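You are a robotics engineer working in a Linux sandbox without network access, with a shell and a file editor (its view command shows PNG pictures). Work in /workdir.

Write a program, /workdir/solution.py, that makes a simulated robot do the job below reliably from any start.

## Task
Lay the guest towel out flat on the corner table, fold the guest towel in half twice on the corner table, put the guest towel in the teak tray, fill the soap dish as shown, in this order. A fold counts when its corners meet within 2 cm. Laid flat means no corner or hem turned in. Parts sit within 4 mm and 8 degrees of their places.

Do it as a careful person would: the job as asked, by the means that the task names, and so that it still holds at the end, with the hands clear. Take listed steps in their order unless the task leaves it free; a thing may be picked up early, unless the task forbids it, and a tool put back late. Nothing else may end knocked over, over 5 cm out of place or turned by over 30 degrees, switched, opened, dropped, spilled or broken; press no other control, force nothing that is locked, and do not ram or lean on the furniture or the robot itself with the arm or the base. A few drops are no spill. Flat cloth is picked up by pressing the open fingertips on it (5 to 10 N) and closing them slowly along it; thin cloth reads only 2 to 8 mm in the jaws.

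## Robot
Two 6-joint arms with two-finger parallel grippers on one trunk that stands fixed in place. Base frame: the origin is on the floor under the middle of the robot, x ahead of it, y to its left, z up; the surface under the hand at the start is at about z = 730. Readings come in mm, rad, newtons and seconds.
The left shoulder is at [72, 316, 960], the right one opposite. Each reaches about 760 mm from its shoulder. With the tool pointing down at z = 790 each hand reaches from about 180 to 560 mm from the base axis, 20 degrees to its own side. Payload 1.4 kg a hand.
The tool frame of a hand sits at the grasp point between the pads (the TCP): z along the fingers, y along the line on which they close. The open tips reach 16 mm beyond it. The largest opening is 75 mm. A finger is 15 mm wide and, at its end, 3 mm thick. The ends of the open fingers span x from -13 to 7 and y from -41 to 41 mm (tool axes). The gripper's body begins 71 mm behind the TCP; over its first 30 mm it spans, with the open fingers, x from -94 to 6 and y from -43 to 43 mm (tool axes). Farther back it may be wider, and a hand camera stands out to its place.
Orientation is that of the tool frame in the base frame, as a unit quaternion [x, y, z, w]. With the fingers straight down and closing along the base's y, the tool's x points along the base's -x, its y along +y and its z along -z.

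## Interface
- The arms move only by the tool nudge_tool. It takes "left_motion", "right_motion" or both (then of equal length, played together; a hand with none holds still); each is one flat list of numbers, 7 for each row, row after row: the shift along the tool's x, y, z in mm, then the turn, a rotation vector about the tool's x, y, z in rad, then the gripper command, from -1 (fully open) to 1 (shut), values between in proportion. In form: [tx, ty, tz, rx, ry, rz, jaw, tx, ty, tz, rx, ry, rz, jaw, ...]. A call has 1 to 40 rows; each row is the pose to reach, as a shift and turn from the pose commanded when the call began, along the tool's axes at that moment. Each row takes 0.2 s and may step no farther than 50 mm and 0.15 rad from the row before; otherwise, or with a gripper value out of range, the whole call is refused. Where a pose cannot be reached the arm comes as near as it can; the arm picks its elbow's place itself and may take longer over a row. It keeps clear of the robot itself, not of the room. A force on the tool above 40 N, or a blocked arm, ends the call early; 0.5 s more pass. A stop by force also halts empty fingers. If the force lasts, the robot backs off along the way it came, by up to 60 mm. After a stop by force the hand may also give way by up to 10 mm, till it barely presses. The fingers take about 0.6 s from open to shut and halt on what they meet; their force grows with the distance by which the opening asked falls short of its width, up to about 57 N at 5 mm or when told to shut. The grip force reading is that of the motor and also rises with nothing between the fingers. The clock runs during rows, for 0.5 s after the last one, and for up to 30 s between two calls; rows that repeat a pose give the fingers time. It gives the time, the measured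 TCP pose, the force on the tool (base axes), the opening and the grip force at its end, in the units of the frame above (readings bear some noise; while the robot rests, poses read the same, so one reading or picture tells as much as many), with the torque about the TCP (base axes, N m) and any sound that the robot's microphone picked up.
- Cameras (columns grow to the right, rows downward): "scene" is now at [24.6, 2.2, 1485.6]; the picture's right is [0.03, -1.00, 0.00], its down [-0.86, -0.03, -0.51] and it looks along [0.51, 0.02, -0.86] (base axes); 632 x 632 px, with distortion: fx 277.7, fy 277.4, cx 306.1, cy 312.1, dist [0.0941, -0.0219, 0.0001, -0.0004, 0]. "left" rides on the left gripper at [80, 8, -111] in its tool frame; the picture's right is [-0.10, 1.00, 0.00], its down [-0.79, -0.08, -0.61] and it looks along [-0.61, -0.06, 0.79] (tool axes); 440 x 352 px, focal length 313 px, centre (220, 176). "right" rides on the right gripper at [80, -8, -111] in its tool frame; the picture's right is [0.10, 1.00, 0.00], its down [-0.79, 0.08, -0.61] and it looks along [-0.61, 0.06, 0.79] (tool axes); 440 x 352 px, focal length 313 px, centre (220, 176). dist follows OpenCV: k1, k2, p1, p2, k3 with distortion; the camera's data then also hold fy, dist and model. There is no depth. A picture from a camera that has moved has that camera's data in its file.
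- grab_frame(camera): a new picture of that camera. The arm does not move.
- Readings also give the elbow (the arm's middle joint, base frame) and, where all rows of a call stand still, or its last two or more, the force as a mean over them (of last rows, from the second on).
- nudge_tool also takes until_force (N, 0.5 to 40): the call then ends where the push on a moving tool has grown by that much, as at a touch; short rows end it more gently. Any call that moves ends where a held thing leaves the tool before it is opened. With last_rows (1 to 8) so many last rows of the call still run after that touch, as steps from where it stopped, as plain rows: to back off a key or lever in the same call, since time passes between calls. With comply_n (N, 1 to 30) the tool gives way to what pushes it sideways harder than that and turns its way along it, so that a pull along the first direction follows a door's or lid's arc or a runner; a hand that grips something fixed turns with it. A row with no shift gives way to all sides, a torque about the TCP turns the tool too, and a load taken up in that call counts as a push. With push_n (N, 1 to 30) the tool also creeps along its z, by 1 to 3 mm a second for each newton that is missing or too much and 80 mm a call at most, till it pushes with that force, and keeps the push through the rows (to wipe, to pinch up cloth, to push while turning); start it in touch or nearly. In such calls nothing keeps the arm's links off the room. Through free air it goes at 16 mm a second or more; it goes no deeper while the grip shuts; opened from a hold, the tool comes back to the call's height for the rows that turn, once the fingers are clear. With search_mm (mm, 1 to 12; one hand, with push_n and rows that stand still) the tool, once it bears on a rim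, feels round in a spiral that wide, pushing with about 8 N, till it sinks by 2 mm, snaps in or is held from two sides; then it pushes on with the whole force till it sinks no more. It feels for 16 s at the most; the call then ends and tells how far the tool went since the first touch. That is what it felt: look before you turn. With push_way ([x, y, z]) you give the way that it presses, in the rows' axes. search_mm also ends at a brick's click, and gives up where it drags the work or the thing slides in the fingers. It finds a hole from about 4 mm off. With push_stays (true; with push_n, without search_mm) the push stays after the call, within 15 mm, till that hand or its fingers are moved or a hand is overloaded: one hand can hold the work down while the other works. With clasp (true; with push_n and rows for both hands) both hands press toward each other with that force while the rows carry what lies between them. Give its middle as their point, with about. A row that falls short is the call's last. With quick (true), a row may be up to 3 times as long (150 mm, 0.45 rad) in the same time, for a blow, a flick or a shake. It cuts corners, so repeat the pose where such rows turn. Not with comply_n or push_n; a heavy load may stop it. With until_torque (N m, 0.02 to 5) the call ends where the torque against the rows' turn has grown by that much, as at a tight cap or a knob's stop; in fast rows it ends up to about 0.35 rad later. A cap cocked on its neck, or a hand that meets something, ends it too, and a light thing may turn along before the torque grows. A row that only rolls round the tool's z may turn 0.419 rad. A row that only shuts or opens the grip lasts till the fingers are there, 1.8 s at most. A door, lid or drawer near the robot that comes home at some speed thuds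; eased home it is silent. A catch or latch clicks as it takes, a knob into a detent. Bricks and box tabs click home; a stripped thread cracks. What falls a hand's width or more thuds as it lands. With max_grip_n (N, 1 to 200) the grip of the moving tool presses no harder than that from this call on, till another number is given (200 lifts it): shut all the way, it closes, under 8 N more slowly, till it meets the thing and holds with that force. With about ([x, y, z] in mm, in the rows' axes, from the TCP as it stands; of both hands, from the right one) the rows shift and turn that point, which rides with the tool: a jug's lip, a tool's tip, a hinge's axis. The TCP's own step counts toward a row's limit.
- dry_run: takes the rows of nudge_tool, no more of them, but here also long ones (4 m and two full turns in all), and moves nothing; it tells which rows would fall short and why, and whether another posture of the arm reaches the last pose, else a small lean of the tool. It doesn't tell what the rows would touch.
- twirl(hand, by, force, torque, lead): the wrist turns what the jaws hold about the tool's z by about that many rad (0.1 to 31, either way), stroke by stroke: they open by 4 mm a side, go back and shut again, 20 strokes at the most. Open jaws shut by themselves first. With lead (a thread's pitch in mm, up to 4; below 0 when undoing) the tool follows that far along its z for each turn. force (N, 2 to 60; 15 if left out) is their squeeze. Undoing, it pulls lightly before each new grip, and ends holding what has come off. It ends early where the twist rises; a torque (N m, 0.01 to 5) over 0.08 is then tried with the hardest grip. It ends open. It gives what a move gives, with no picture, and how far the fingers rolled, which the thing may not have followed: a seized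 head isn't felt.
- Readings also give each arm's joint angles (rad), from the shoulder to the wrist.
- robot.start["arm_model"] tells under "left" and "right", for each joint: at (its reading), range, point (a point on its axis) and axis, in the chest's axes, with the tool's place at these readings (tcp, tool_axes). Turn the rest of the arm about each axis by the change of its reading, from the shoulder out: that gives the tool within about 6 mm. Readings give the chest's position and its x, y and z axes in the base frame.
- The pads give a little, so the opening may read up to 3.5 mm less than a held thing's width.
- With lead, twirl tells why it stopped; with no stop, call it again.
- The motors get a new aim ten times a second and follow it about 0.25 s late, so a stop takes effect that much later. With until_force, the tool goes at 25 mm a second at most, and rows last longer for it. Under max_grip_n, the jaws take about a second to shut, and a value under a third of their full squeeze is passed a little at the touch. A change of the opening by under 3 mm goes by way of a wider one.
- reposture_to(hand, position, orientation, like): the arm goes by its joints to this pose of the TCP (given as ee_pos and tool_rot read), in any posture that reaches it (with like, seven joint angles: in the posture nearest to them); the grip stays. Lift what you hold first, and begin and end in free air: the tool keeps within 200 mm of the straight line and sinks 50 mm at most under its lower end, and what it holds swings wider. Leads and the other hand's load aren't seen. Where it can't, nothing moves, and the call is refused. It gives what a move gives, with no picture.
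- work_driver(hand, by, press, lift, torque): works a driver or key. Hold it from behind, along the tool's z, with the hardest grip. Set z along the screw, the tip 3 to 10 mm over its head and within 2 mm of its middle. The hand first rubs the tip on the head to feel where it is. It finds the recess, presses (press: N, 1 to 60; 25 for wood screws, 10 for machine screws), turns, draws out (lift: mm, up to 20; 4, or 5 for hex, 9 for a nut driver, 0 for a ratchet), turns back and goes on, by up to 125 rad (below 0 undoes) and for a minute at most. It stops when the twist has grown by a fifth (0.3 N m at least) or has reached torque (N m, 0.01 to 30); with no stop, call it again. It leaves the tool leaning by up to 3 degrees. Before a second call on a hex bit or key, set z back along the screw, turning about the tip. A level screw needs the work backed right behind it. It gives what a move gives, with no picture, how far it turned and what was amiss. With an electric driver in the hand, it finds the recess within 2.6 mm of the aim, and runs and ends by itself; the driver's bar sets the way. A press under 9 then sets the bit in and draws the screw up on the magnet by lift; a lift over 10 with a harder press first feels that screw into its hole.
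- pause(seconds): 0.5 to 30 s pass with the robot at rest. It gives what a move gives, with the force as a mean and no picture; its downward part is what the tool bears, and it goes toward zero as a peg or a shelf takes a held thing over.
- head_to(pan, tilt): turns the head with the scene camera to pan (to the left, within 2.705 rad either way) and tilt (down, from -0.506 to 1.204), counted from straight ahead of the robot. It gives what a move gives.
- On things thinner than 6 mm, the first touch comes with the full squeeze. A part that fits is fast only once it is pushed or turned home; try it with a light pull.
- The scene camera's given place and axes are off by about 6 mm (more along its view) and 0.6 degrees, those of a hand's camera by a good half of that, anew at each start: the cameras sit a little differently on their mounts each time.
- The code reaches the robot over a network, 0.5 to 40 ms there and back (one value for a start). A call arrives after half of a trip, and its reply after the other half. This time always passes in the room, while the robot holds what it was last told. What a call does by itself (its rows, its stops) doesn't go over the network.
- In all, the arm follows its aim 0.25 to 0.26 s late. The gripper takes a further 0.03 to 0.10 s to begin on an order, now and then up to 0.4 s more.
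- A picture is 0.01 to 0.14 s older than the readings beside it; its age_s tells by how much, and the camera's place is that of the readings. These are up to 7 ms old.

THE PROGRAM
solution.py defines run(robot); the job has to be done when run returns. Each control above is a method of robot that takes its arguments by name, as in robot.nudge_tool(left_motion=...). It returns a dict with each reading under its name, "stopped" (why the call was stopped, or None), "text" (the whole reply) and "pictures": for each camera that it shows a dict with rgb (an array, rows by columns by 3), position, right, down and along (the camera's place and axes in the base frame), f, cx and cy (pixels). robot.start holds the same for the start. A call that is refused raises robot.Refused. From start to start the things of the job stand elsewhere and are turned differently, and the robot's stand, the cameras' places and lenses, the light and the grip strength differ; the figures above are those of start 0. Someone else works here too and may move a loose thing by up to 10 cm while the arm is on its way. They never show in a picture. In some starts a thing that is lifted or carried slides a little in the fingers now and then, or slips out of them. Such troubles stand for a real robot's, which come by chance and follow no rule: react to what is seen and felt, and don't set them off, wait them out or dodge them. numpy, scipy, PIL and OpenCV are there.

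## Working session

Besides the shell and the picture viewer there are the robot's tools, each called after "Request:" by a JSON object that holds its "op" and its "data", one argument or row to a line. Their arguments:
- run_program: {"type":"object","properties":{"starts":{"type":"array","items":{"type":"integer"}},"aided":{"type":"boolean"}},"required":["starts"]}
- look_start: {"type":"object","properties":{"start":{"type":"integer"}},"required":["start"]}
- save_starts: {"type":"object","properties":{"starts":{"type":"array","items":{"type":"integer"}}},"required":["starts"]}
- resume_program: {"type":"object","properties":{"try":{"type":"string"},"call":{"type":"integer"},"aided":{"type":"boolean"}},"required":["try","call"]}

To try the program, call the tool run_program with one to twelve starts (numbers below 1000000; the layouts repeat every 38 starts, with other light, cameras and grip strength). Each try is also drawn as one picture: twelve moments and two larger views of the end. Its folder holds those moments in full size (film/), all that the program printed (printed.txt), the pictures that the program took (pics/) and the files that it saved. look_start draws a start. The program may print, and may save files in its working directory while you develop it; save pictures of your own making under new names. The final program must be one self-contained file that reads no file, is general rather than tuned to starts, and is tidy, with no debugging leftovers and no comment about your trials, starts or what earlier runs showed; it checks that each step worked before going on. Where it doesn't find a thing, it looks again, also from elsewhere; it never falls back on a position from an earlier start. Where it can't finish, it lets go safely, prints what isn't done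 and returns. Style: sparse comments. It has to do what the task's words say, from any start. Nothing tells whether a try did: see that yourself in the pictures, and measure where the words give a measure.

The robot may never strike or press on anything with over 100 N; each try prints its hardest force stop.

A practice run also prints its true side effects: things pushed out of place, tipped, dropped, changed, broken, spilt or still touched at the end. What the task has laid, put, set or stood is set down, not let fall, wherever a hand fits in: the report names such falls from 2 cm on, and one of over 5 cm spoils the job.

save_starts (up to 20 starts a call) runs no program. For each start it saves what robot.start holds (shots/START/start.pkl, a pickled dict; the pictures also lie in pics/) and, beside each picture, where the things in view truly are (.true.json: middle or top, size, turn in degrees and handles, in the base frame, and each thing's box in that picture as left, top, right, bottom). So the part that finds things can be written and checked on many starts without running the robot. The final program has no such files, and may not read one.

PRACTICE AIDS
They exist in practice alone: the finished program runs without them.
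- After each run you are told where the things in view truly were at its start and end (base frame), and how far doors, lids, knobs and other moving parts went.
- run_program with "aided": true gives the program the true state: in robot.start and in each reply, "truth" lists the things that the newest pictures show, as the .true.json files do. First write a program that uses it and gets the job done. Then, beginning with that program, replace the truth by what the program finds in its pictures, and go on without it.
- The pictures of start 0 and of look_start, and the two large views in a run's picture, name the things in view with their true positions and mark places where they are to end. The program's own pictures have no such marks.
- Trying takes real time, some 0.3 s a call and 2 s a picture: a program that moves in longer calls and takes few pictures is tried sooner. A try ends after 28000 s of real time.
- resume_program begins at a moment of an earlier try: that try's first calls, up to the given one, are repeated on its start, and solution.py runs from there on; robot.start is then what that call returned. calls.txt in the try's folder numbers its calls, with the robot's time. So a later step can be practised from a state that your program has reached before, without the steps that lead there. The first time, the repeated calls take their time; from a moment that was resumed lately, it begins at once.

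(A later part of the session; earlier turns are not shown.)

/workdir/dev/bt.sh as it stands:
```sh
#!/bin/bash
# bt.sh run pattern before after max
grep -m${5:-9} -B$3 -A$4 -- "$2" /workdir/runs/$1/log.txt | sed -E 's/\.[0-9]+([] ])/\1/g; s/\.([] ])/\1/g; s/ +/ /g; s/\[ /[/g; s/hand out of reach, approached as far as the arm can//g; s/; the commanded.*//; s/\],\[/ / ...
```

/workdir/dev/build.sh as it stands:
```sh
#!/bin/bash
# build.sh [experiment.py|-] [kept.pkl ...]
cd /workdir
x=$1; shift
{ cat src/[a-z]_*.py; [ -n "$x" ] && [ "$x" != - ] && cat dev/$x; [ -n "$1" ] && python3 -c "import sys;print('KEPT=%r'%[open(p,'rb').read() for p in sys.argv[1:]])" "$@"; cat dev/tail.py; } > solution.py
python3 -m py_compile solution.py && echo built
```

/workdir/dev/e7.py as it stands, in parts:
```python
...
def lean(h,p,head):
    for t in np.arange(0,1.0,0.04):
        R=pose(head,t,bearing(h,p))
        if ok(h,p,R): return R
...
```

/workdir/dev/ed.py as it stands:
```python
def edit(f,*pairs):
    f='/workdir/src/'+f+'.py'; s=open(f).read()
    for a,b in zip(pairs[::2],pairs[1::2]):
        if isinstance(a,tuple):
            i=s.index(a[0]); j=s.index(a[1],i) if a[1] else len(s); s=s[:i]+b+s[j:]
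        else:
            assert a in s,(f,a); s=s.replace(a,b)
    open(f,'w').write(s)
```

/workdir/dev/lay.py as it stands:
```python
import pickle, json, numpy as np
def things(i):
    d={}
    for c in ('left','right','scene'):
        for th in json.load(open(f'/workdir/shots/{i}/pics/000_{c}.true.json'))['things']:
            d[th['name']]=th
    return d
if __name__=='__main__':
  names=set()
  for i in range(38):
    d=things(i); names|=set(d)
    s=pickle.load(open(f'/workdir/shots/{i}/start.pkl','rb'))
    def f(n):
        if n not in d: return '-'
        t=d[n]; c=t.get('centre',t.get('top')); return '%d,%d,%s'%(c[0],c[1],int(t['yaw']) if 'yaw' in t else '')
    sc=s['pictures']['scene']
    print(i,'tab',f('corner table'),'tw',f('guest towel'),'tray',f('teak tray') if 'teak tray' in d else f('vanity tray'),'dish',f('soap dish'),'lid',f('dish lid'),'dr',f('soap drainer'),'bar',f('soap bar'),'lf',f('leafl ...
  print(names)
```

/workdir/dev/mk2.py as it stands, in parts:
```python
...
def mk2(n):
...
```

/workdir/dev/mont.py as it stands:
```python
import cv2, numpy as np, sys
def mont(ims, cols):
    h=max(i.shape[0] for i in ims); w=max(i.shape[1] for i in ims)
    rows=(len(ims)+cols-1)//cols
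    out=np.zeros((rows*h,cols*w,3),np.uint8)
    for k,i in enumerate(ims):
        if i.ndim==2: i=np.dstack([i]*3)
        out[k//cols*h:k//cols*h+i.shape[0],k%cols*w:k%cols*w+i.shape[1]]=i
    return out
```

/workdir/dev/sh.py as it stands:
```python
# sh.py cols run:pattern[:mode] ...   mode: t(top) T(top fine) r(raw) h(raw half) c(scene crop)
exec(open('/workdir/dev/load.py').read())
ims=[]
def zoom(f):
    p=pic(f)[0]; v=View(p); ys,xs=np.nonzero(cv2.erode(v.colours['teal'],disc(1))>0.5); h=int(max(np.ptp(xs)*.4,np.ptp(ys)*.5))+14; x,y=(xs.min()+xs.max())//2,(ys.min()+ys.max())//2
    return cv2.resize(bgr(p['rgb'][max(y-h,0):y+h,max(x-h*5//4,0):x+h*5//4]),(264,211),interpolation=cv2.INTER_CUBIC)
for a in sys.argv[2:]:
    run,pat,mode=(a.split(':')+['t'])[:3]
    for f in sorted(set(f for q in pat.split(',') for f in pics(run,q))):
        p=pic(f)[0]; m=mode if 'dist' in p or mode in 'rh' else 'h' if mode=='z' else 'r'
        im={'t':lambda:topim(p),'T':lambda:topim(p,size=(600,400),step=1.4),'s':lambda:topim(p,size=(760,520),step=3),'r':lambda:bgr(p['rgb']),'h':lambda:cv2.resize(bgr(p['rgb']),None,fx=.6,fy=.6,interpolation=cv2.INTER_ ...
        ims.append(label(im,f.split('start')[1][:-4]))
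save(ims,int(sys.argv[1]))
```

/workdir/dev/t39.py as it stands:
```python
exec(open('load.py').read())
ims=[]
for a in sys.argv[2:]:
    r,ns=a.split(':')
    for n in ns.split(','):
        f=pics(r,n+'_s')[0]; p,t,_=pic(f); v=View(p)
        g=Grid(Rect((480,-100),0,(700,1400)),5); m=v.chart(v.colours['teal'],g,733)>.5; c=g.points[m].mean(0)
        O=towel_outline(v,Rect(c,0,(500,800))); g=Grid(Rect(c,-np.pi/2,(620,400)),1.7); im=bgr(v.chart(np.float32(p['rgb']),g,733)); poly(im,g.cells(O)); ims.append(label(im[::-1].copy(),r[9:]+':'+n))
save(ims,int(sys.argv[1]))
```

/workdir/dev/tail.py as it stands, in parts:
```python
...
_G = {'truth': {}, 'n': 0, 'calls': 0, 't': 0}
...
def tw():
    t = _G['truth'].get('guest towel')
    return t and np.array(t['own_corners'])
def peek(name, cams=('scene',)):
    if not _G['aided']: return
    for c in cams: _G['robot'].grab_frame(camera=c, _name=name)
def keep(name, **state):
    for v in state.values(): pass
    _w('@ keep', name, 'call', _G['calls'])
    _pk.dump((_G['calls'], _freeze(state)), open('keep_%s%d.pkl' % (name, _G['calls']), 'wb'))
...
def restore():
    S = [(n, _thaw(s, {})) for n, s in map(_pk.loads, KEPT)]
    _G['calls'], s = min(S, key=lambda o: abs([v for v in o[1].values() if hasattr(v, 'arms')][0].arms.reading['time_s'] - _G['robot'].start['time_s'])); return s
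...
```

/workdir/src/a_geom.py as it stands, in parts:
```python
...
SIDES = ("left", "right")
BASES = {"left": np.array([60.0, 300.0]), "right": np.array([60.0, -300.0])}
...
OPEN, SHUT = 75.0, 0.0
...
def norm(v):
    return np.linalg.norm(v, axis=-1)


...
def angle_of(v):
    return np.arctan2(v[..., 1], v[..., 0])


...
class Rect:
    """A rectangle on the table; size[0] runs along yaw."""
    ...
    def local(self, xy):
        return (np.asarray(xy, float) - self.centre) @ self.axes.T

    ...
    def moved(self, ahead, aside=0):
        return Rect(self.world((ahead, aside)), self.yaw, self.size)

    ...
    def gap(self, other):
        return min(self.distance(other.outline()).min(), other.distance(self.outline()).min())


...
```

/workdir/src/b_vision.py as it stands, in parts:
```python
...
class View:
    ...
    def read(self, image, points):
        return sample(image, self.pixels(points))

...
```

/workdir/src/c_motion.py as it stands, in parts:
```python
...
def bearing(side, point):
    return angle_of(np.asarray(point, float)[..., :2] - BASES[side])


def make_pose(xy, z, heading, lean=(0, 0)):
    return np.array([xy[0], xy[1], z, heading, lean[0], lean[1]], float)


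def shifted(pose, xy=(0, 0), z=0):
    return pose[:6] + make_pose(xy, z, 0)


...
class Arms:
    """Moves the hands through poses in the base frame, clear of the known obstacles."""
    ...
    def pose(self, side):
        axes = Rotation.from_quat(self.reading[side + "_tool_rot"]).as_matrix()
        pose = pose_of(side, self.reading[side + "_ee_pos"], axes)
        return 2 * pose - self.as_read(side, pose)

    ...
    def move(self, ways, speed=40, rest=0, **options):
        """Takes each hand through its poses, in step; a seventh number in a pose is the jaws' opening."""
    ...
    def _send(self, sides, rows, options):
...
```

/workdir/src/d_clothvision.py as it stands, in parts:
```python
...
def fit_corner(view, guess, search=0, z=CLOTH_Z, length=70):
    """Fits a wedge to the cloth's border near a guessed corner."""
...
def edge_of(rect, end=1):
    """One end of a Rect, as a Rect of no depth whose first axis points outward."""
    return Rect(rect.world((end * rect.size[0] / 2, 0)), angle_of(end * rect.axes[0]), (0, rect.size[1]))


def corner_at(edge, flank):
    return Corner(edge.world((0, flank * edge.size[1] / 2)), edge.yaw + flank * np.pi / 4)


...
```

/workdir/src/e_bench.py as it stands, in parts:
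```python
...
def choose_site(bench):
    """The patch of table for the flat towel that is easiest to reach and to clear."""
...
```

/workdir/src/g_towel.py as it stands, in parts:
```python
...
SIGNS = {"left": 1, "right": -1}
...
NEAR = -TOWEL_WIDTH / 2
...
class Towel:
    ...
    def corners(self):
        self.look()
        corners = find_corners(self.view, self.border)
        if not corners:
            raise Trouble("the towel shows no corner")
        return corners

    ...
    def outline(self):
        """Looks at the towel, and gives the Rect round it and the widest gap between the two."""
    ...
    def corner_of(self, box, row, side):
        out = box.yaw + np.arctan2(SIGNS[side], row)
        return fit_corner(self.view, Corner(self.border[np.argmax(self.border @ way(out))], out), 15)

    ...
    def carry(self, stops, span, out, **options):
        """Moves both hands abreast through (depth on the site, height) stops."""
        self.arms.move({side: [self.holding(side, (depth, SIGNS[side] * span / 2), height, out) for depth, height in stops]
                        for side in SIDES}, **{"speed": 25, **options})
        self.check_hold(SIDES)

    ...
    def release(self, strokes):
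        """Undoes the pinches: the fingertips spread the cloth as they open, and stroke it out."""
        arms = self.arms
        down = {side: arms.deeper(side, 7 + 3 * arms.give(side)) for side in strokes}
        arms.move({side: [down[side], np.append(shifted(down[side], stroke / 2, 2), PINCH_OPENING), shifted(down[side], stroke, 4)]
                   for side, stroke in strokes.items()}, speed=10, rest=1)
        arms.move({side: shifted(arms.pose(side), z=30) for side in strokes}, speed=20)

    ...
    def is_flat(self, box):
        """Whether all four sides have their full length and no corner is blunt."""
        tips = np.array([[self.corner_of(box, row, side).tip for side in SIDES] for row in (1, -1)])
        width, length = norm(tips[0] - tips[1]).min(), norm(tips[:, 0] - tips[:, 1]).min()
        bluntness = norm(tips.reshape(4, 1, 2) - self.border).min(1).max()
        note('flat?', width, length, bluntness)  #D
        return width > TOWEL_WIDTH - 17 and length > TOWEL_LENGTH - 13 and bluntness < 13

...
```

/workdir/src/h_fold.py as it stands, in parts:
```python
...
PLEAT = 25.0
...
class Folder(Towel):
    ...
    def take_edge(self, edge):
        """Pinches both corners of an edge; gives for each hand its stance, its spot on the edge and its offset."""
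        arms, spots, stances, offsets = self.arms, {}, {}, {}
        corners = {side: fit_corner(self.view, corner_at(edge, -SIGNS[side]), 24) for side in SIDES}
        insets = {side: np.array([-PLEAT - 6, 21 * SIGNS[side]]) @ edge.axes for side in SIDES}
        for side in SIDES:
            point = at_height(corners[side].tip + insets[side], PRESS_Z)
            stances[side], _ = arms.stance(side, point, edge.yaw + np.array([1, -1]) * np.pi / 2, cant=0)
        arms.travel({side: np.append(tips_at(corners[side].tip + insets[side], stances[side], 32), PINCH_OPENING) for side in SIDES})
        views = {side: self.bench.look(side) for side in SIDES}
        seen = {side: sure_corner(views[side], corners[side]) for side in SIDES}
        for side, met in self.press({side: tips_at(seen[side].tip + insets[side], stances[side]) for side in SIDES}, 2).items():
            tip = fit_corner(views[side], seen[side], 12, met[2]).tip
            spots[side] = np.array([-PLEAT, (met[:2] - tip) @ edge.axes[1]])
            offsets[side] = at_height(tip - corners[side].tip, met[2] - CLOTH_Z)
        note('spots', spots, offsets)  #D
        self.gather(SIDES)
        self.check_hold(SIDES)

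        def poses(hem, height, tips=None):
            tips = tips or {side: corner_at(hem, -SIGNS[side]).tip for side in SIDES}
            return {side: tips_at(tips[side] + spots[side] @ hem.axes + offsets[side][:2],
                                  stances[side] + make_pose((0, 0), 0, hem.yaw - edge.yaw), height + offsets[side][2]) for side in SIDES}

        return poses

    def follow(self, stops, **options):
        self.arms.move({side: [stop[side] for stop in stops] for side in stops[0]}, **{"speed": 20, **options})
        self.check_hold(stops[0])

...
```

View /workdir/v/s.png

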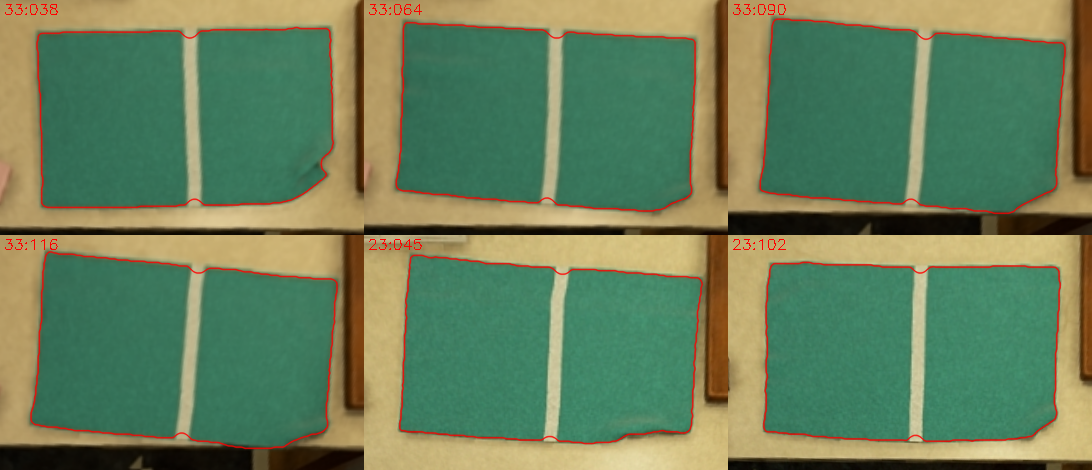

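```bash
cd /workdir; grep -h " pic p.*_s" runs/067_start33/log.txt | awk '{print substr($3,2), $4}' | sed -E 's/\],\[/ /g; s/[][]//g' | awk '{k=$2$3$4$5; if(k!=p) print; p=k}' | sed -n '2,36p'; python3 dev/sh.py 5 067_start33:01[5-9]_s,02?_s,03[0-5]_s:z 067_start33:05[0-3]_s:z
```

```text
017_s_hang 376,-28,781 369,93,1124 381,6,1378 319,-54,894
018_s 405,-124,733 323,-479,762 376,-486,958 413,-294,733
021_s_diag 486,135,1005 506,-257,827 526,-449,1015 514,-8,795
022_s 264,131,771 438,-241,733 301,-440,761 472,12,733
023_s 252,120,733 439,-241,733 300,-440,761 473,14,733
025_s_edge 240,79,789 225,-403,828 268,-386,1062 266,86,1043
026_s_laid 277,92,733 355,-381,738 570,-381,744 556,86,746
029_s 273,91,733 355,-380,738 579,-388,733 562,104,734
032_s 274,91,733 355,-381,738 589,-388,733 566,108,734
035_s 270,89,733 332,-394,739 578,-394,733 565,101,734
038_s 276,89,733 333,-395,739 585,-398,733 572,98,734
044_s_hang 419,-298,1250 396,-265,914 443,-323,827 396,-334,1102
045_s 379,186,976 389,13,733 410,-184,733 314,141,736
047_s_diag 525,150,1010 518,-289,794 519,-440,1043 545,-26,790
048_s 307,147,776 501,-284,733 303,-435,787 517,-12,737
049_s 293,132,733 501,-284,733 303,-435,786 516,-14,737
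051_s_edge 284,83,795 214,-396,813 258,-376,1084 270,78,1052
052_s_laid 294,98,733 336,-372,733 562,-377,761 559,76,747
055_s 294,98,733 336,-372,733 575,-395,735 571,89,740
058_s 294,96,733 336,-372,733 587,-397,734 577,98,737
061_s 289,95,733 301,-381,733 551,-418,734 582,79,737
064_s 302,99,733 300,-381,733 561,-408,733 585,87,737
070_s_hang 408,-303,1251 420,-267,917 479,-337,840 409,-265,1112
071_s 367,185,978 403,2,733 413,-184,734 356,133,733
073_s_diag 516,159,1012 544,-280,799 522,-449,1039 537,-26,794
074_s 299,152,776 500,-278,743 302,-441,785 511,-16,736
075_s 280,135,750 500,-280,743 302,-441,785 510,-16,736
077_s_edge 294,72,773 226,-401,813 260,-383,1082 262,79,1053
078_s_laid 276,95,733 340,-353,733 563,-384,760 553,78,752
081_s 272,95,733 339,-353,733 571,-393,735 561,98,736
084_s 274,89,733 339,-357,733 569,-408,733 567,87,734
087_s 272,86,733 299,-373,733 532,-428,733 565,68,734
090_s 277,87,733 299,-373,733 533,-429,733 570,66,734
096_s_hang 409,-302,1253 408,-239,936 474,-333,838 415,-336,1110
097_s 368,187,979 398,-11,733 419,-179,733 308,118,735
```

View /workdir/v/s.png

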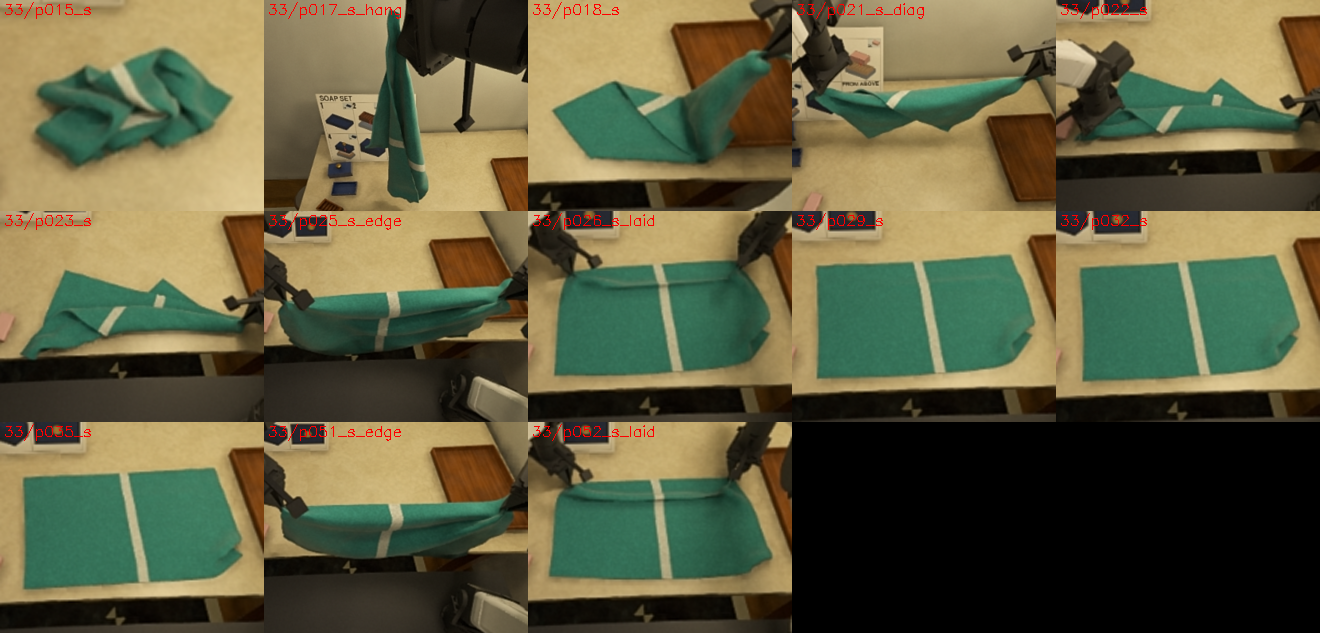

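```bash
cd /workdir/dev; cat mk2.py; cat > t40.py <<'EOF'
exec(open('load.py').read()); exec(open('mk2.py').read())
R={}
for n in range(38):
    b=mk2(n); s=choose_site(b); t=b.table
    k=(int(round(np.degrees(t.yaw)/5)*5), int(round(t.corners()[2:,0].mean()/10)*10))
    R.setdefault(k,[]).append('%d:%d/%d/%d'%(n,s.corners()[2:,0].min(),s.gap(b.card),max(norm(s.corners()[0]-BASES['left']),norm(s.corners()[1]-BASES['right']))))
for k in sorted(R): print(k,*R[k])
EOF
python3 t40.py; cd ..; python3 - <<'EOF'
import glob,json,numpy as np
for d in sorted(glob.glob('runs/06[67]_*')):
    L=[l.split() for l in open(d+'/log.txt') if '_s_edge' in l or '_s_laid' in l]
    for a,b in zip(L,L[1:]):
        if 'edge' in a[2] and 'laid' in b[2] and float(b[4])>.65:
            A,B=np.array(json.loads(a[3])),np.array(json.loads(b[3])); o=np.argsort(A[:,2]); lo=sorted(o[:2],key=lambda i:-A[i,1]); hi=sorted(o[2:],key=lambda i:-A[i,1])
            print(d[-7:],a[2][1:4],b[4],*['| x%d dx%d z%d -> len%d z%d'%(A[h,0],A[l,0]-A[h,0],A[l,2]-733,B[h,0]-B[l,0],B[l,2]-733) for l,h in zip(lo,hi)])
EOF
```

```text
__name__='x'; exec(open('/workdir/dev/t33.py').read())
import os
try: TC=pickle.load(open('/workdir/dev/tc.pkl','rb'))
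except Exception: TC={}
_ft,_fc=find_table,find_card
def mk2(n):
    global find_table,find_card,find_things
    st=pickle.load(open('/workdir/shots/%d/start.pkl'%n,'rb'))
    if n not in PICS: PICS[n]=st['pictures']['scene']
    if n not in TC:
        v=View(PICS[n]); t=_ft(v); c=_fc(v,t); TC[n]=[(r.centre,r.yaw,r.size) for r in (t,c)]; pickle.dump(TC,open('/workdir/dev/tc.pkl','wb'))
    T=true_things(n)
    find_table=lambda v:Rect(*TC[n][0]); find_card=lambda v,t:Rect(*TC[n][1])
    find_things=lambda *a:{k:Rect(T[v]['centre'],np.radians(T[v]['yaw'])+(np.pi/2 if T[v]['size'][1]>T[v]['size'][0] else 0),SIZES[k]) for k,v in NAMES.items() if v in T}
    return mk(n)
start12 027 0.84 | x228 dx19 z47 -> len284 z0 | x213 dx-48 z95 -> len206 z9
start12 079 0.83 | x218 dx-43 z71 -> len268 z0 | x198 dx-33 z109 -> len219 z13
start23 031 0.8 | x269 dx29 z80 -> len215 z0 | x269 dx-75 z87 -> len213 z11
start25 023 0.79 | x245 dx-34 z65 -> len229 z0 | x234 dx-71 z100 -> len213 z11
start26 023 0.77 | x228 dx-41 z66 -> len256 z1 | x226 dx-63 z93 -> len215 z12
start30 049 0.86 | x260 dx-31 z71 -> len274 z0 | x249 dx-47 z66 -> len255 z1
start12 029 0.81 | x219 dx29 z76 -> len225 z0 | x213 dx-42 z95 -> len217 z0
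start23 032 0.81 | x252 dx24 z79 -> len225 z0 | x265 dx-93 z89 -> len200 z0
start23 098 0.92 | x265 dx-11 z64 -> len280 z0 | x258 dx-37 z72 -> len249 z0
start25 049 0.84 | x226 dx-6 z86 -> len260 z0 | x238 dx-77 z46 -> len289 z12
start33 025 0.87 | x266 dx-26 z56 -> len279 z0 | x268 dx-43 z95 -> len215 z5
start33 051 0.87 | x270 dx14 z62 -> len265 z0 | x258 dx-44 z80 -> len226 z0
start33 077 0.92 | x262 dx32 z40 -> len277 z0 | x260 dx-34 z80 -> len223 z0
start33 103 0.92 | x273 dx-2 z39 -> len285 z0 | x261 dx-30 z80 -> len232 z0
start33 146 0.79 | x250 dx-9 z67 -> len210 z0 | x262 dx-30 z81 -> len263 z0
start33 166 0.86 | x232 dx21 z71 -> len249 z0 | x258 dx-47 z83 -> len257 z2
_start4 057 0.9 | x260 dx-20 z55 -> len260 z0 | x259 dx-11 z56 -> len238 z4
_start4 089 0.72 | x258 dx1 z58 -> len235 z0 | x242 dx-47 z145 -> len129 z4
_start4 109 0.68 | x215 dx59 z154 -> len50 z0 | x251 dx23 z65 -> len224 z1
_start4 131 0.9 | x234 dx20 z76 -> len231 z0 | x234 dx-9 z64 -> len251 z1
_start7 025 0.8 | x274 dx-23 z61 -> len276 z0 | x263 dx-87 z89 -> len194 z10
_start7 042 0.91 | x272 dx-42 z98 -> len276 z18 | x256 dx-54 z74 -> len276 z6Traceback (most recent call last):
  File "/workdir/dev/t40.py", line 4, in <module>
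    b=mk2(n); s=choose_site(b); t=b.table
                ~~~~~~~~~~~^^^
  File "/workdir/src/e_bench.py", line 118, in choose_site
    return min((Rect(spot, table.yaw, (TOWEL_WIDTH, TOWEL_LENGTH)) for spot in spots), key=cost)
  File "/workdir/src/e_bench.py", line 111, in cost
    site.gap(bench.find("dish")) - CLEARANCE]
             ~~~~~~~~~~^^^^^^^^
  File "/workdir/src/e_bench.py", line 37, in find
    raise Trouble(f"the {name} is not in sight")
x.Trouble: the dish is not in sight
```

```bash
cd /workdir; grep -n "quick\|pause" dev/x*.py dev/e*.py dev/old*.py | cut -c1-250; cd dev; sed -i 's/    b=mk2(n); s=choose_site(b)/    b=mk2(n); b.things.setdefault("dish",Rect(b.table.world((-63,390)),0,(107,67))); s=choose_site(b)/' t40.py; python3 t40.py; grep -n "_s_edge" ../runs/067_start{33,7,23,12}/log.txt | cut -d' ' -f1,3 | tr '\n' ' '
```

```text
(-45, 190) 14:61/14/731
(0, 130) 21:199/24/491
(0, 150) 18:212/25/615
(0, 160) 36:223/39/481
(0, 180) 27:227/40/502 31:224/72/621 34:226/55/480
(0, 190) 11:226/42/480 13:223/42/473 20:226/80/480
(0, 200) 10:225/33/500
(0, 210) 2:227/50/557 3:233/74/487 12:238/48/523 17:233/73/482 26:229/56/499 32:235/72/544
(0, 220) 25:242/65/491
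(0, 230) 4:258/69/564
(0, 240) 7:270/72/514 15:264/50/527 30:259/76/522 35:261/48/588
(0, 250) 5:271/81/537 8:273/77/547 28:273/62/555 29:275/64/554 33:277/78/553
(0, 260) 0:281/41/533 1:278/52/526 9:280/76/528 23:283/58/531
(0, 290) 19:315/61/586 22:316/56/563 37:310/60/556
(0, 300) 6:325/63/568
(0, 310) 16:327/47/573 24:328/77/581
../runs/067_start33/log.txt:118:88 p025_s_edge ../runs/067_start33/log.txt:241:187 p051_s_edge ../runs/067_start33/log.txt:368:289 p077_s_edge ../runs/067_start33/log.txt:495:390 p103_s_edge ../runs/067_start33/log.txt:620:491 p129_s_edge ../runs/067_start33/log.txt:707:555 p146_s_edge ../runs/067_start33/log.txt:814:636 p166_s_edge ../runs/067_start7/log.txt:135:103 p025_s_edge ../runs/067_start7/log.txt:220:165 p042_s_edge ../runs/067_start23/log.txt:186:146 p032_s_edge ../runs/067_start23/log.txt:333:265 p061_s_edge ../runs/067_start23/log.txt:432:339 p081_s_edge ../runs/067_start23/log.txt:516:401 p098_s_edge ../runs/067_start12/log.txt:148:114 p029_s_edge 
```

```bash
cd /workdir; python3 dev/sh.py 5 067_start7:021_s,023_s,025_s,026_s,029_s:z 067_start23:028_s,030_s,032_s,033_s,036_s:z  067_start4:087_s,089_s,090_s,109_s,110_s:z
```

```text
(no output)
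```

View /workdir/v/s.png

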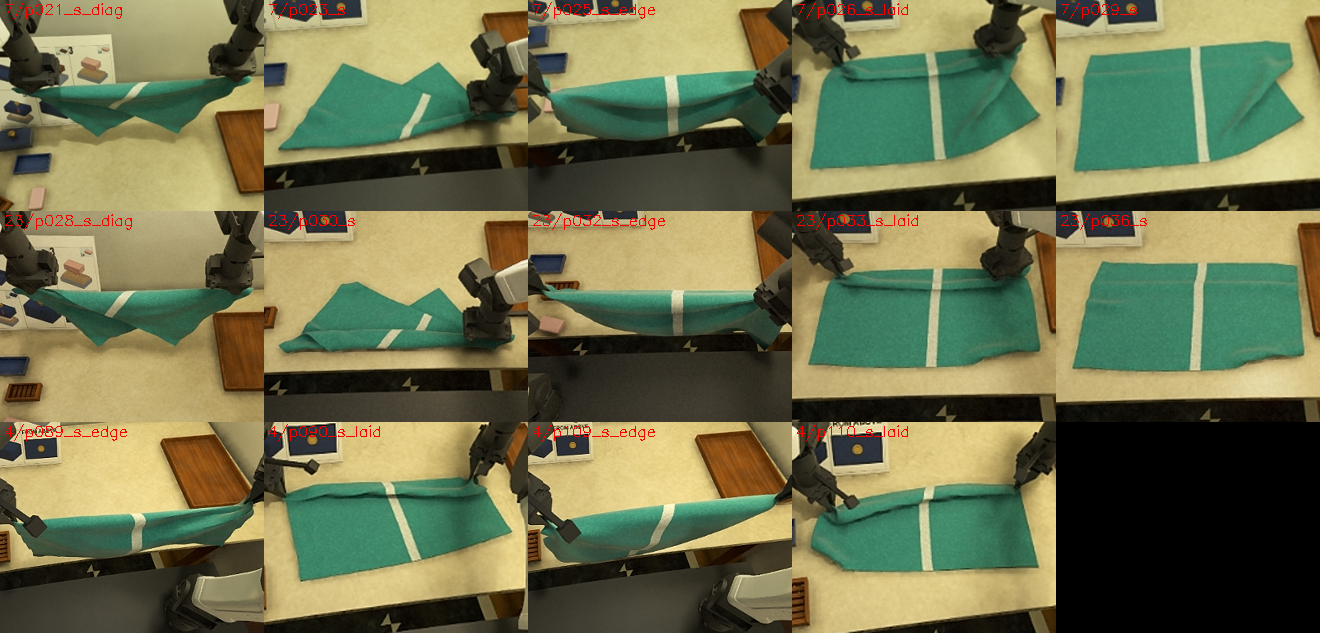

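```bash
cd /workdir; cat > dev/x28.py <<'EOF'
def hang(t):
    peek(t); A=tw(); o=np.argsort(A[:,2]); lo=sorted(o[:2],key=lambda i:-A[i,1]); hi=sorted(o[2:],key=lambda i:-A[i,1])
    print(t,*[(A[l]-A[h]).astype(int).tolist() for l,h in zip(lo,hi)],[_G['last'][s+'_finger_gap'] for s in SIDES] if 'last' in _G else '')
def experiment(robot):
    a=Arms(robot)
    for s in SIDES: a.aim[s][6]=SHUT
    def shake(steps):
        a._send(list(SIDES),np.array([[np.append(shifted(a.aim[s],(x,0),z),SHUT) for s in SIDES] for x,z in steps+[(0,0)]*6]),{'quick':True})
    hang('0'); robot.pause(seconds=6); hang('pause')
    a.move({s:shifted(a.aim[s],(110,0),10) for s in SIDES},rest=3); hang('moved')
    shake([(0,130),(0,0)]*3); hang('vert')
    shake([(60,0),(-60,0)]*3); hang('hor')
    shake([(60,0),(60,0),(-60,0),(-60,0)]*3); hang('slow')
    shake([(-50,0),(50,100),(-50,0),(50,100),(-50,0),(50,100),(-50,0)]); hang('diag')
EOF
dev/build.sh x28.py
```

```text
built
```

Request:
{"op": "resume_program", "data": {
  "try": "067_start7",
  "call": 103,
  "aided": true
}}

```text
start 7: the program ran to its end; ended at 167 s after 13 calls; force stops 0; side effects: guest towel is still touched; picture: runs/068_start7/film.png
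truly, at the start (base frame, mm): guest towel middle [503.0, 21.0, 753.0], its own corners [[546.0, 120.0, 733.0], [455.0, -20.0, 733.0], [459.0, -143.0, 733.0], [591.0, 122.0, 733.0]], 24% lying open; corner table top [545.0, -70.0, 730.0], turned -90.0 degrees; vanity tray top [481.0, -434.0, 736.0], turned -91.0 degrees; soap drainer middle [353.0, 409.0, 741.0], turned 59.0 degrees; soap bar middle [363.0, 204.0, 740.0], turned 145.0 degrees; dish lid middle [582.0, 391.0, 756.0], turned 95.0 degrees; soap dish middle [482.0, 320.0, 738.0], turned -90.0 degrees; teak tray middle [481.0, -434.0, 744.0], turned -91.0 degrees
truly, at the end (base frame, mm): guest towel middle [340.0, -30.0, 975.0], its own corners [[361.0, 200.0, 821.0], [297.0, -238.0, 876.0], [384.0, -259.0, 1113.0], [385.0, 203.0, 1061.0]], 19% lying open; corner table top [545.0, -70.0, 730.0], turned -90.0 degrees; vanity tray top [481.0, -434.0, 736.0], turned -91.0 degrees; soap drainer middle [353.0, 409.0, 741.0], turned 59.0 degrees; soap bar middle [359.0, 287.0, 740.0], turned 180.0 degrees; dish lid middle [582.0, 391.0, 756.0], turned 95.0 degrees; soap dish middle [482.0, 320.0, 738.0], turned -90.0 degrees; teak tray middle [481.0, -434.0, 744.0], turned -91.0 degrees
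0 [-24, 14, -242] [-90, 24, -237] 
pause [-21, 14, -242] [-80, 21, -238] [3.4, 4.2]
moved [-21, 11, -237] [-75, 5, -236] [3.4, 4.2]
vert [-30, -4, -240] [-99, 16, -232] [3.4, 4.2]
hor [-16, -3, -238] [-68, 21, -239] [3.4, 4.2]
slow [-26, -3, -240] [-99, 22, -235] [3.4, 4.2]
diag [-26, -4, -240] [-95, 25, -236] [3.4, 4.2]
calls 13 sim 166.7 real 59
```

```bash
cd /workdir; python3 dev/sh.py 4 068_start7:_s:z
```

```text
(no output)
```

View /workdir/v/s.png

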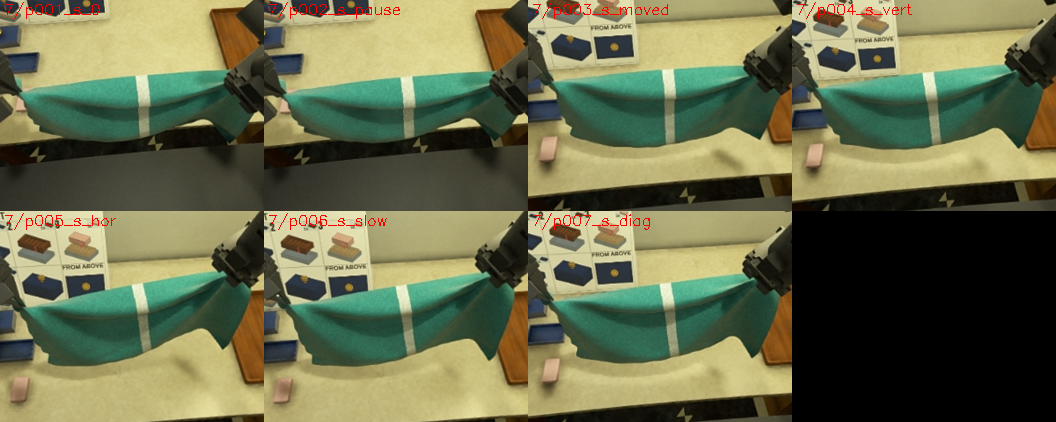

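```bash
cd /workdir; grep -m3 "^# pinch" runs/067_start7/log.txt; grep "^10[02] " runs/067_start7/log.txt | cut -c1-200; cat > dev/x29.py <<'EOF'
def hang(t):
    peek(t); A=tw(); o=np.argsort(A[:,2]); lo=sorted(o[:2],key=lambda i:-A[i,1]); hi=sorted(o[2:],key=lambda i:-A[i,1])
    print(t,*[(A[l]-A[h]).astype(int).tolist() for l,h in zip(lo,hi)],A[lo,2],A[hi,2])
def experiment(robot):
    a=Arms(robot)
    for s in SIDES: a.aim[s][6]=SHUT
    P={s:shifted(a.aim[s],(110,0),10) for s in SIDES}
    def go(t,turn=0,lean=(0,0),apart=0):
        g={s:P[s]+make_pose((0,SIGNS[s]*apart),0,SIGNS[s]*turn,(lean[0],SIGNS[s]*lean[1])) for s in SIDES}
        for s in SIDES: g[s][3]=np.clip(g[s][3],bearing(s,g[s])-1.9,bearing(s,g[s])+1.9)
        a.move(g,rest=5); hang(t)
    go('out+45',.8); go('out+90',1.6,apart=-8); go('out0'); go('out-45',-.8,apart=-8); go('loose',apart=-25); go('fwd',lean=(.9,0)); go('inward',lean=(0,-.8)); go('outward',lean=(0,.6),turn=.8)
EOF
dev/build.sh x29.py
```

```text
# pinch right [ 455.4 -148. ] seen [4.  8.2] fit 0.86 [-107.7   87.1   67.6    0.     0. ]
# pinch left [352.1   4.8] seen [-3.2 -2. ] fit 0.75 [111.4  90.3 -69.3   0.   -0. ]
# pinch left [506.1 107.1] seen [4.5 3. ] fit 0.86 [16.3 92.8 17.   0.   0. ]
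100 t152  l n1 [ 335.1  183.  1068.1] [45 11 -1] F [ 3 -2  2] g 3.4 r n1 [ 335.1 -230.5 1068.7] [116  11  -1] F [-1  2 -1] g 4.2
102 t155  l n7 [ 238.6  184.6 1063. ] [45  8 -9] F [ 1 -1 -1] g 3.4 r n7 [ 238.2 -232.6 1060.8] [123  14   7] F [0 2 0] g 4.2
built
```

Request:
{"op": "resume_program", "data": {
  "try": "067_start7",
  "call": 103,
  "aided": true
}}

```text
start 7: the program ran to its end; ended at 182 s after 16 calls; force stops 0; side effects: guest towel is still touched; picture: runs/069_start7/film.png
truly, at the start (base frame, mm): guest towel middle [503.0, 21.0, 753.0], its own corners [[546.0, 120.0, 733.0], [455.0, -20.0, 733.0], [459.0, -143.0, 733.0], [591.0, 122.0, 733.0]], 24% lying open; corner table top [545.0, -70.0, 730.0], turned -90.0 degrees; vanity tray top [481.0, -434.0, 736.0], turned -91.0 degrees; soap drainer middle [353.0, 409.0, 741.0], turned 59.0 degrees; soap bar middle [363.0, 204.0, 740.0], turned 145.0 degrees; dish lid middle [582.0, 391.0, 756.0], turned 95.0 degrees; soap dish middle [482.0, 320.0, 738.0], turned -90.0 degrees; teak tray middle [481.0, -434.0, 744.0], turned -91.0 degrees
truly, at the end (base frame, mm): guest towel middle [352.0, -22.0, 937.0], its own corners [[376.0, 222.0, 805.0], [324.0, -231.0, 822.0], [348.0, -270.0, 1066.0], [368.0, 217.0, 1049.0]], 15% lying open; corner table top [545.0, -70.0, 730.0], turned -90.0 degrees; vanity tray top [481.0, -434.0, 736.0], turned -91.0 degrees; soap drainer middle [353.0, 409.0, 741.0], turned 59.0 degrees; soap bar middle [359.0, 287.0, 740.0], turned 180.0 degrees; dish lid middle [582.0, 391.0, 756.0], turned 95.0 degrees; soap dish middle [482.0, 320.0, 738.0], turned -90.0 degrees; teak tray middle [481.0, -434.0, 744.0], turned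 -91.0 degrees
out+45 [1, 1, -237] [-35, 49, -219] [809. 840.] [1046. 1059.]
out+90 [-10, -5, -239] [6, 43, -199] [807. 848.] [1046. 1047.]
out0 [-19, 20, -234] [-81, 17, -233] [807. 836.] [1041. 1069.]
out-45 [3, 50, -235] [-84, 17, -233] [807. 836.] [1042. 1069.]
loose [-11, 37, -227] [-84, 13, -233] [810. 836.] [1037. 1069.]
fwd [20, 15, -262] [-40, 3, -266] [807. 823.] [1069. 1089.]
inward [9, 27, -212] [-92, 8, -213] [819. 852.] [1031. 1065.]
outward [8, 5, -244] [-24, 39, -244] [805. 822.] [1049. 1066.]
calls 16 sim 182.2 real 137
```

```bash
cd /workdir; python3 dev/sh.py 4 069_start7:_s:z
```

```text
(no output)
```

View /workdir/v/s.png

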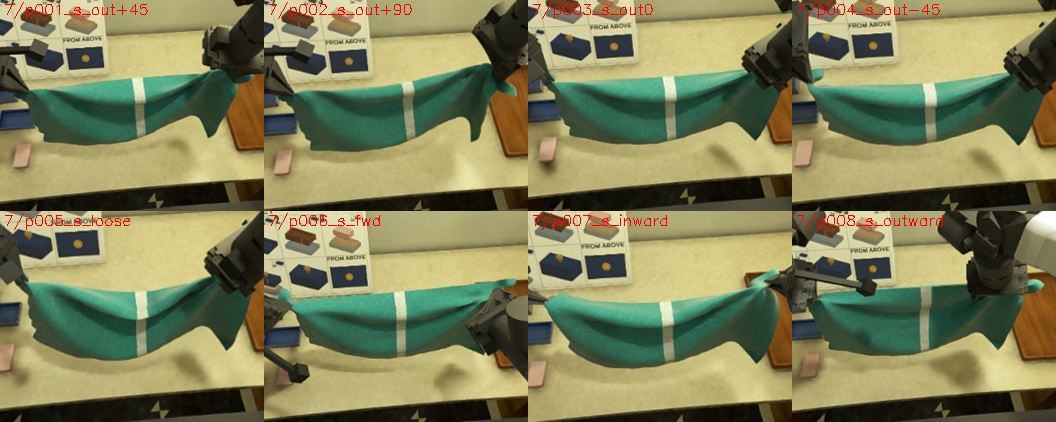

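```bash
cd /workdir; cat > /tmp/e.py <<'EOF'
exec(open('dev/ed.py').read())
edit('h_fold',
'''        corners = {side: fit_corner(self.view, corner_at(edge, -SIGNS[side]), 24) for side in SIDES}
        insets = {side: np.array([-PLEAT - 6, 21 * SIGNS[side]]) @ edge.axes for side in SIDES}
''','''        flanks = {side: SIGNS[side] * np.sign(edge.axes[0] @ self.site.axes[0]) for side in SIDES}
        corners = {side: fit_corner(self.view, corner_at(edge, flanks[side]), 24) for side in SIDES}
        insets = {side: np.array([-PLEAT - 6, -21 * flanks[side]]) @ edge.axes for side in SIDES}
''', 'tips or {side: corner_at(hem, -SIGNS[side]).tip', 'tips or {side: corner_at(hem, flanks[side]).tip')
EOF
python3 /tmp/e.py; ls runs/067_start7/keep*; cat > dev/x30.py <<'EOF'
def hang(t):
    peek(t); A=tw(); o=np.argsort(A[:,2]); lo=sorted(o[:2],key=lambda i:-A[i,1]); hi=sorted(o[2:],key=lambda i:-A[i,1])
    print(t,*[(A[l]-A[h]).astype(int).tolist() for l,h in zip(lo,hi)],A[lo,2],A[hi,2])
def state(w,t):
    box,dent=w.outline(); T=_G['truth']['guest towel']; print(t,T['lies_open'],T['top_z'],w.site.local(box.centre),box.size,int(dent),w.is_flat(box)); return box
def experiment(robot):
    w=restore()['w']; a=w.arms; a.reading=robot.start; _G['calls']=103
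    for s in SIDES: a.aim[s]=np.append(a.pose(s)+make_pose((0,8*SIGNS[s]),0,0),SHUT); w.skews[s]=4
    w.turns={'left':0.,'right':np.radians(-175)}
    w.carry([(NEAR+40,220),(NEAR+120,130),(NEAR+170,50),(NEAR+190,2)],425,np.pi/4,speed=20)
    w.release({side: np.array([16, SIGNS[side] * 20]) @ w.site.axes for side in SIDES})
    box=state(w,'short'); L,R=[w.corner_of(box,1,s).tip for s in SIDES]
    poses=w.take_edge(Rect((L+R)/2,angle_of(L-R)-np.pi/2,(0,norm(L-R))))
    far=edge_of(w.site,1)
    w.follow([poses(far.moved(-200),200),poses(far.moved(-315),275)],rest=3); hang('hang')
    w.follow([poses(far.moved(x),h) for x,h in ((-225,210),(-140,140),(-50,60),(-20,8))],rest=1)
    w.release({s:30*far.axes[0] for s in SIDES})
    box=state(w,'away'); L,R=[w.corner_of(box,-1,s).tip for s in SIDES]
    poses=w.take_edge(Rect((L+R)/2,angle_of(L-R)+np.pi/2,(0,norm(L-R))))
    far=edge_of(w.site,-1)
    w.follow([poses(far.moved(-100),200),poses(far.moved(-315),275)],rest=3); hang('hang')
    w.follow([poses(far.moved(x),h) for x,h in ((-225,210),(-140,140),(-50,60),(-20,8))],rest=1)
    w.release({s:30*far.axes[0] for s in SIDES})
    box=state(w,'toward'); keep('flat',w=w)
EOF
dev/build.sh x30.py runs/067_start7/keep_flat*.pkl
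```

```text
runs/067_start7/keep_flat201.pkl
runs/067_start7/keep_q245.pkl
runs/067_start7/keep_strip223.pkl
runs/067_start7/keep_tray268.pkl
built
```

Request:
{"op": "resume_program", "data": {
  "try": "067_start7",
  "call": 103,
  "aided": true
}}

```text
start 7: the program ran to its end; ended at 243 s after 44 calls; force stops 0; side effects: none; picture: runs/070_start7/film.png
truly, at the start (base frame, mm): guest towel middle [503.0, 21.0, 753.0], its own corners [[546.0, 120.0, 733.0], [455.0, -20.0, 733.0], [459.0, -143.0, 733.0], [591.0, 122.0, 733.0]], 24% lying open; corner table top [545.0, -70.0, 730.0], turned -90.0 degrees; vanity tray top [481.0, -434.0, 736.0], turned -91.0 degrees; soap drainer middle [353.0, 409.0, 741.0], turned 59.0 degrees; soap bar middle [363.0, 204.0, 740.0], turned 145.0 degrees; dish lid middle [582.0, 391.0, 756.0], turned 95.0 degrees; soap dish middle [482.0, 320.0, 738.0], turned -90.0 degrees; teak tray middle [481.0, -434.0, 744.0], turned -91.0 degrees
truly, at the end (base frame, mm): guest towel middle [438.0, -18.0, 738.0], its own corners [[353.0, 215.0, 733.0], [420.0, -240.0, 745.0], [504.0, -274.0, 733.0], [549.0, 220.0, 738.0]], 55% lying open; corner table top [545.0, -70.0, 730.0], turned -90.0 degrees; vanity tray top [481.0, -434.0, 736.0], turned -91.0 degrees; soap drainer middle [353.0, 409.0, 741.0], turned 59.0 degrees; soap bar middle [359.0, 287.0, 740.0], turned 180.0 degrees; dish lid middle [582.0, 391.0, 756.0], turned 95.0 degrees
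short 0.87 749.0 [-47.4  -4.4] [266.9 498.3] 32 False
hang [6, 21, -229] [-36, 19, -224] [768. 775.] [997. 999.]
away 0.94 750.0 [5.4 2.2] [302.8 493.3] 56 False
hang [167, 16, -100] [153, -65, -95] [737. 733.] [837. 828.]
toward 0.55 764.0 [21.7 -0.9] [193.9 498.5] 44 False
calls 147 sim 243.3 real 326
```

```bash
cd /workdir; python3 dev/sh.py 5 070_start7:_s:z
```

```text
(no output)
```

View /workdir/v/s.png

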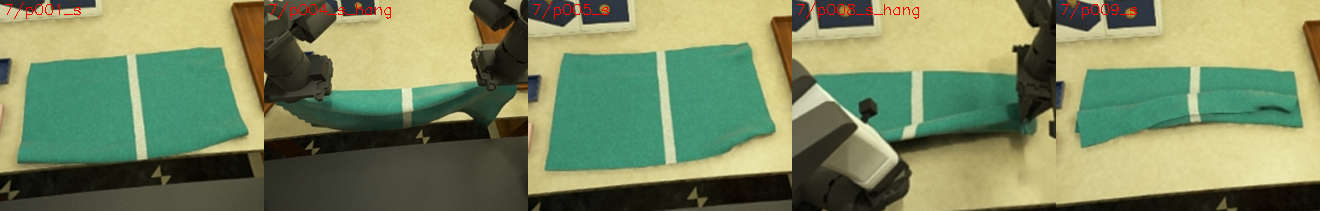

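```bash
cd /workdir; dev/bt.sh 070_start7 "^# spots" 1 8 2 230; cd dev; python3 t39.py 3 070_start7:001,005 067_start7:029
```

```text
118 t184 r n1 [476 -248 748] [90 1 -2] F [1 0 10] g 51.5
# spots {'left': array([-25 , -19]), 'right': array([-25 , 20])} {'left': array([-0.8, 1.2, -1]), 'right': array([3 , 8.5, -0])}
119 t187 l n6 [468 198 747] [-89 1 -1] F [0 -1 8] g 4 r n6 [475 -249 749] [90 1 -2] F [-2 2 7] g 4.7
120 t188 l n3 [462 197 771] [-90 0 -1] F [1 -1 -1] g 4 r n3 [469 -248 779] [91 0 -1] F [2 1 -1] g 4.4
121 t193 l n21 [231 197 1022] [-90 0 -4] F [0 -1 -1] g 4 r n21 [234 -238 1025] [91 3 1] F [1 0 -2] g 4.4
122 pic p004_s_hang [[256,230,768 204,-239,775 240,-258,999 250,209,997]] 0 1027.0
123 t199 l n24 [525 197 759] [-89 0 -1] F [-3 0 0] g 4 r n24 [530 -233 765] [91 1 -2] F [-3 0 1] g 4.4
124 t201 l n11 [551 200 751] [-89 0 -1] F [-2 0 1] g 52 r n11 [557 -236 757] [90 1 -2] F [-3 -1 0] g 52.0
125 t203 l n3 [551 196 776] [-89 0 -1] F [0 1 -1] g 52 r n3 [559 -227 792] [91 1 -2] F [-7 -1 0] g 52.0
126 t209 l n27 [331 476 1209] [35 71 49] F [0 -2 0] g 52 r n27 [380 -363 1216] [-12 84 -20] F [0 0 0] g 52.0
--
136 t221 l n1 [317 209 747] [-85 0 -1] F [-1 -1 8] g 52 r n1 [353 -234 750] [95 0 -1] F [-1 0 10] g 52.0
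# spots {'left': array([-25 , 20]), 'right': array([-25 , -22])} {'left': array([-2.2, -1 , -1]), 'right': array([-3.2, 11.5, 1])}
137 t224 l n6 [318 210 748 ] [-85 1 -1] F [0 0 6] g 4 r n6 [350 -234 751] [95 0 -2] F [-2 0 7] g 7.0
138 t225 l n3 [315 210 776] [-86 0 -1] F [3 -1 -3] g 4 r n3 [350 -233 782] [95 0 -2] F [-1 1 -2] g 7.0
139 t232 l n40 [346 187 830] [-192 36 56] F [1 -5 0] g 3 r n40 [360 -211 836] [-14 -1 3] F [-2 5 0] g 6 !! None ['left : row 24 (row 24: joint 6 at its end (1 is at the shoulder); short by 2 mm and 0 rad)']
140 pic p008_s_hang [[381,206,837 357,-208,828 510,-273,733 548,222,737]] 0 839.0
141 t236 l n40 [376 175 853] [124 63 62] F [1 -8 0] g 3 r n40 [380 -204 857] [-52 0 5] F [0 9 -2] g 6 !! None ['left : row 9 (row 9: joint 4, 6 at its end (1 is at the shoulder); short by 1 mm and 0 rad)']
142 t237 l n11 [376 176 854 ] [124 63 62] F [2 -7 0] g 3 r n11 [379 -204 855] [-52 0 5] F [1 9 -1] g 6 !! None ['left : row 1 (row 1: joint 4, 6 at its end (1 is at the shoulder); short by 4 mm and 0 rad)']
143 t239 l n8 [364 205 844] [126 55 68] F [0 1 1] g 51 r n8 [383 -235 854] [-55 1 -2] F [0 0 -1] g 52 !! None ['left : row 1 (row 1: joint 4, 6 at its end (1 is at the shoulder); short by 4 mm and 0 rad)']
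144 t240 l n23 [362 208 848] [124 57 67] F [-1 -2 -3] g 51 r n23 [385 -239 861] [-54 2 -2] F [2 0 1] g 52 !! None ['left : row 2 (row 2: joint 6 at its end (1 is at the shoulder); short by 6 mm and 0 rad)']
```

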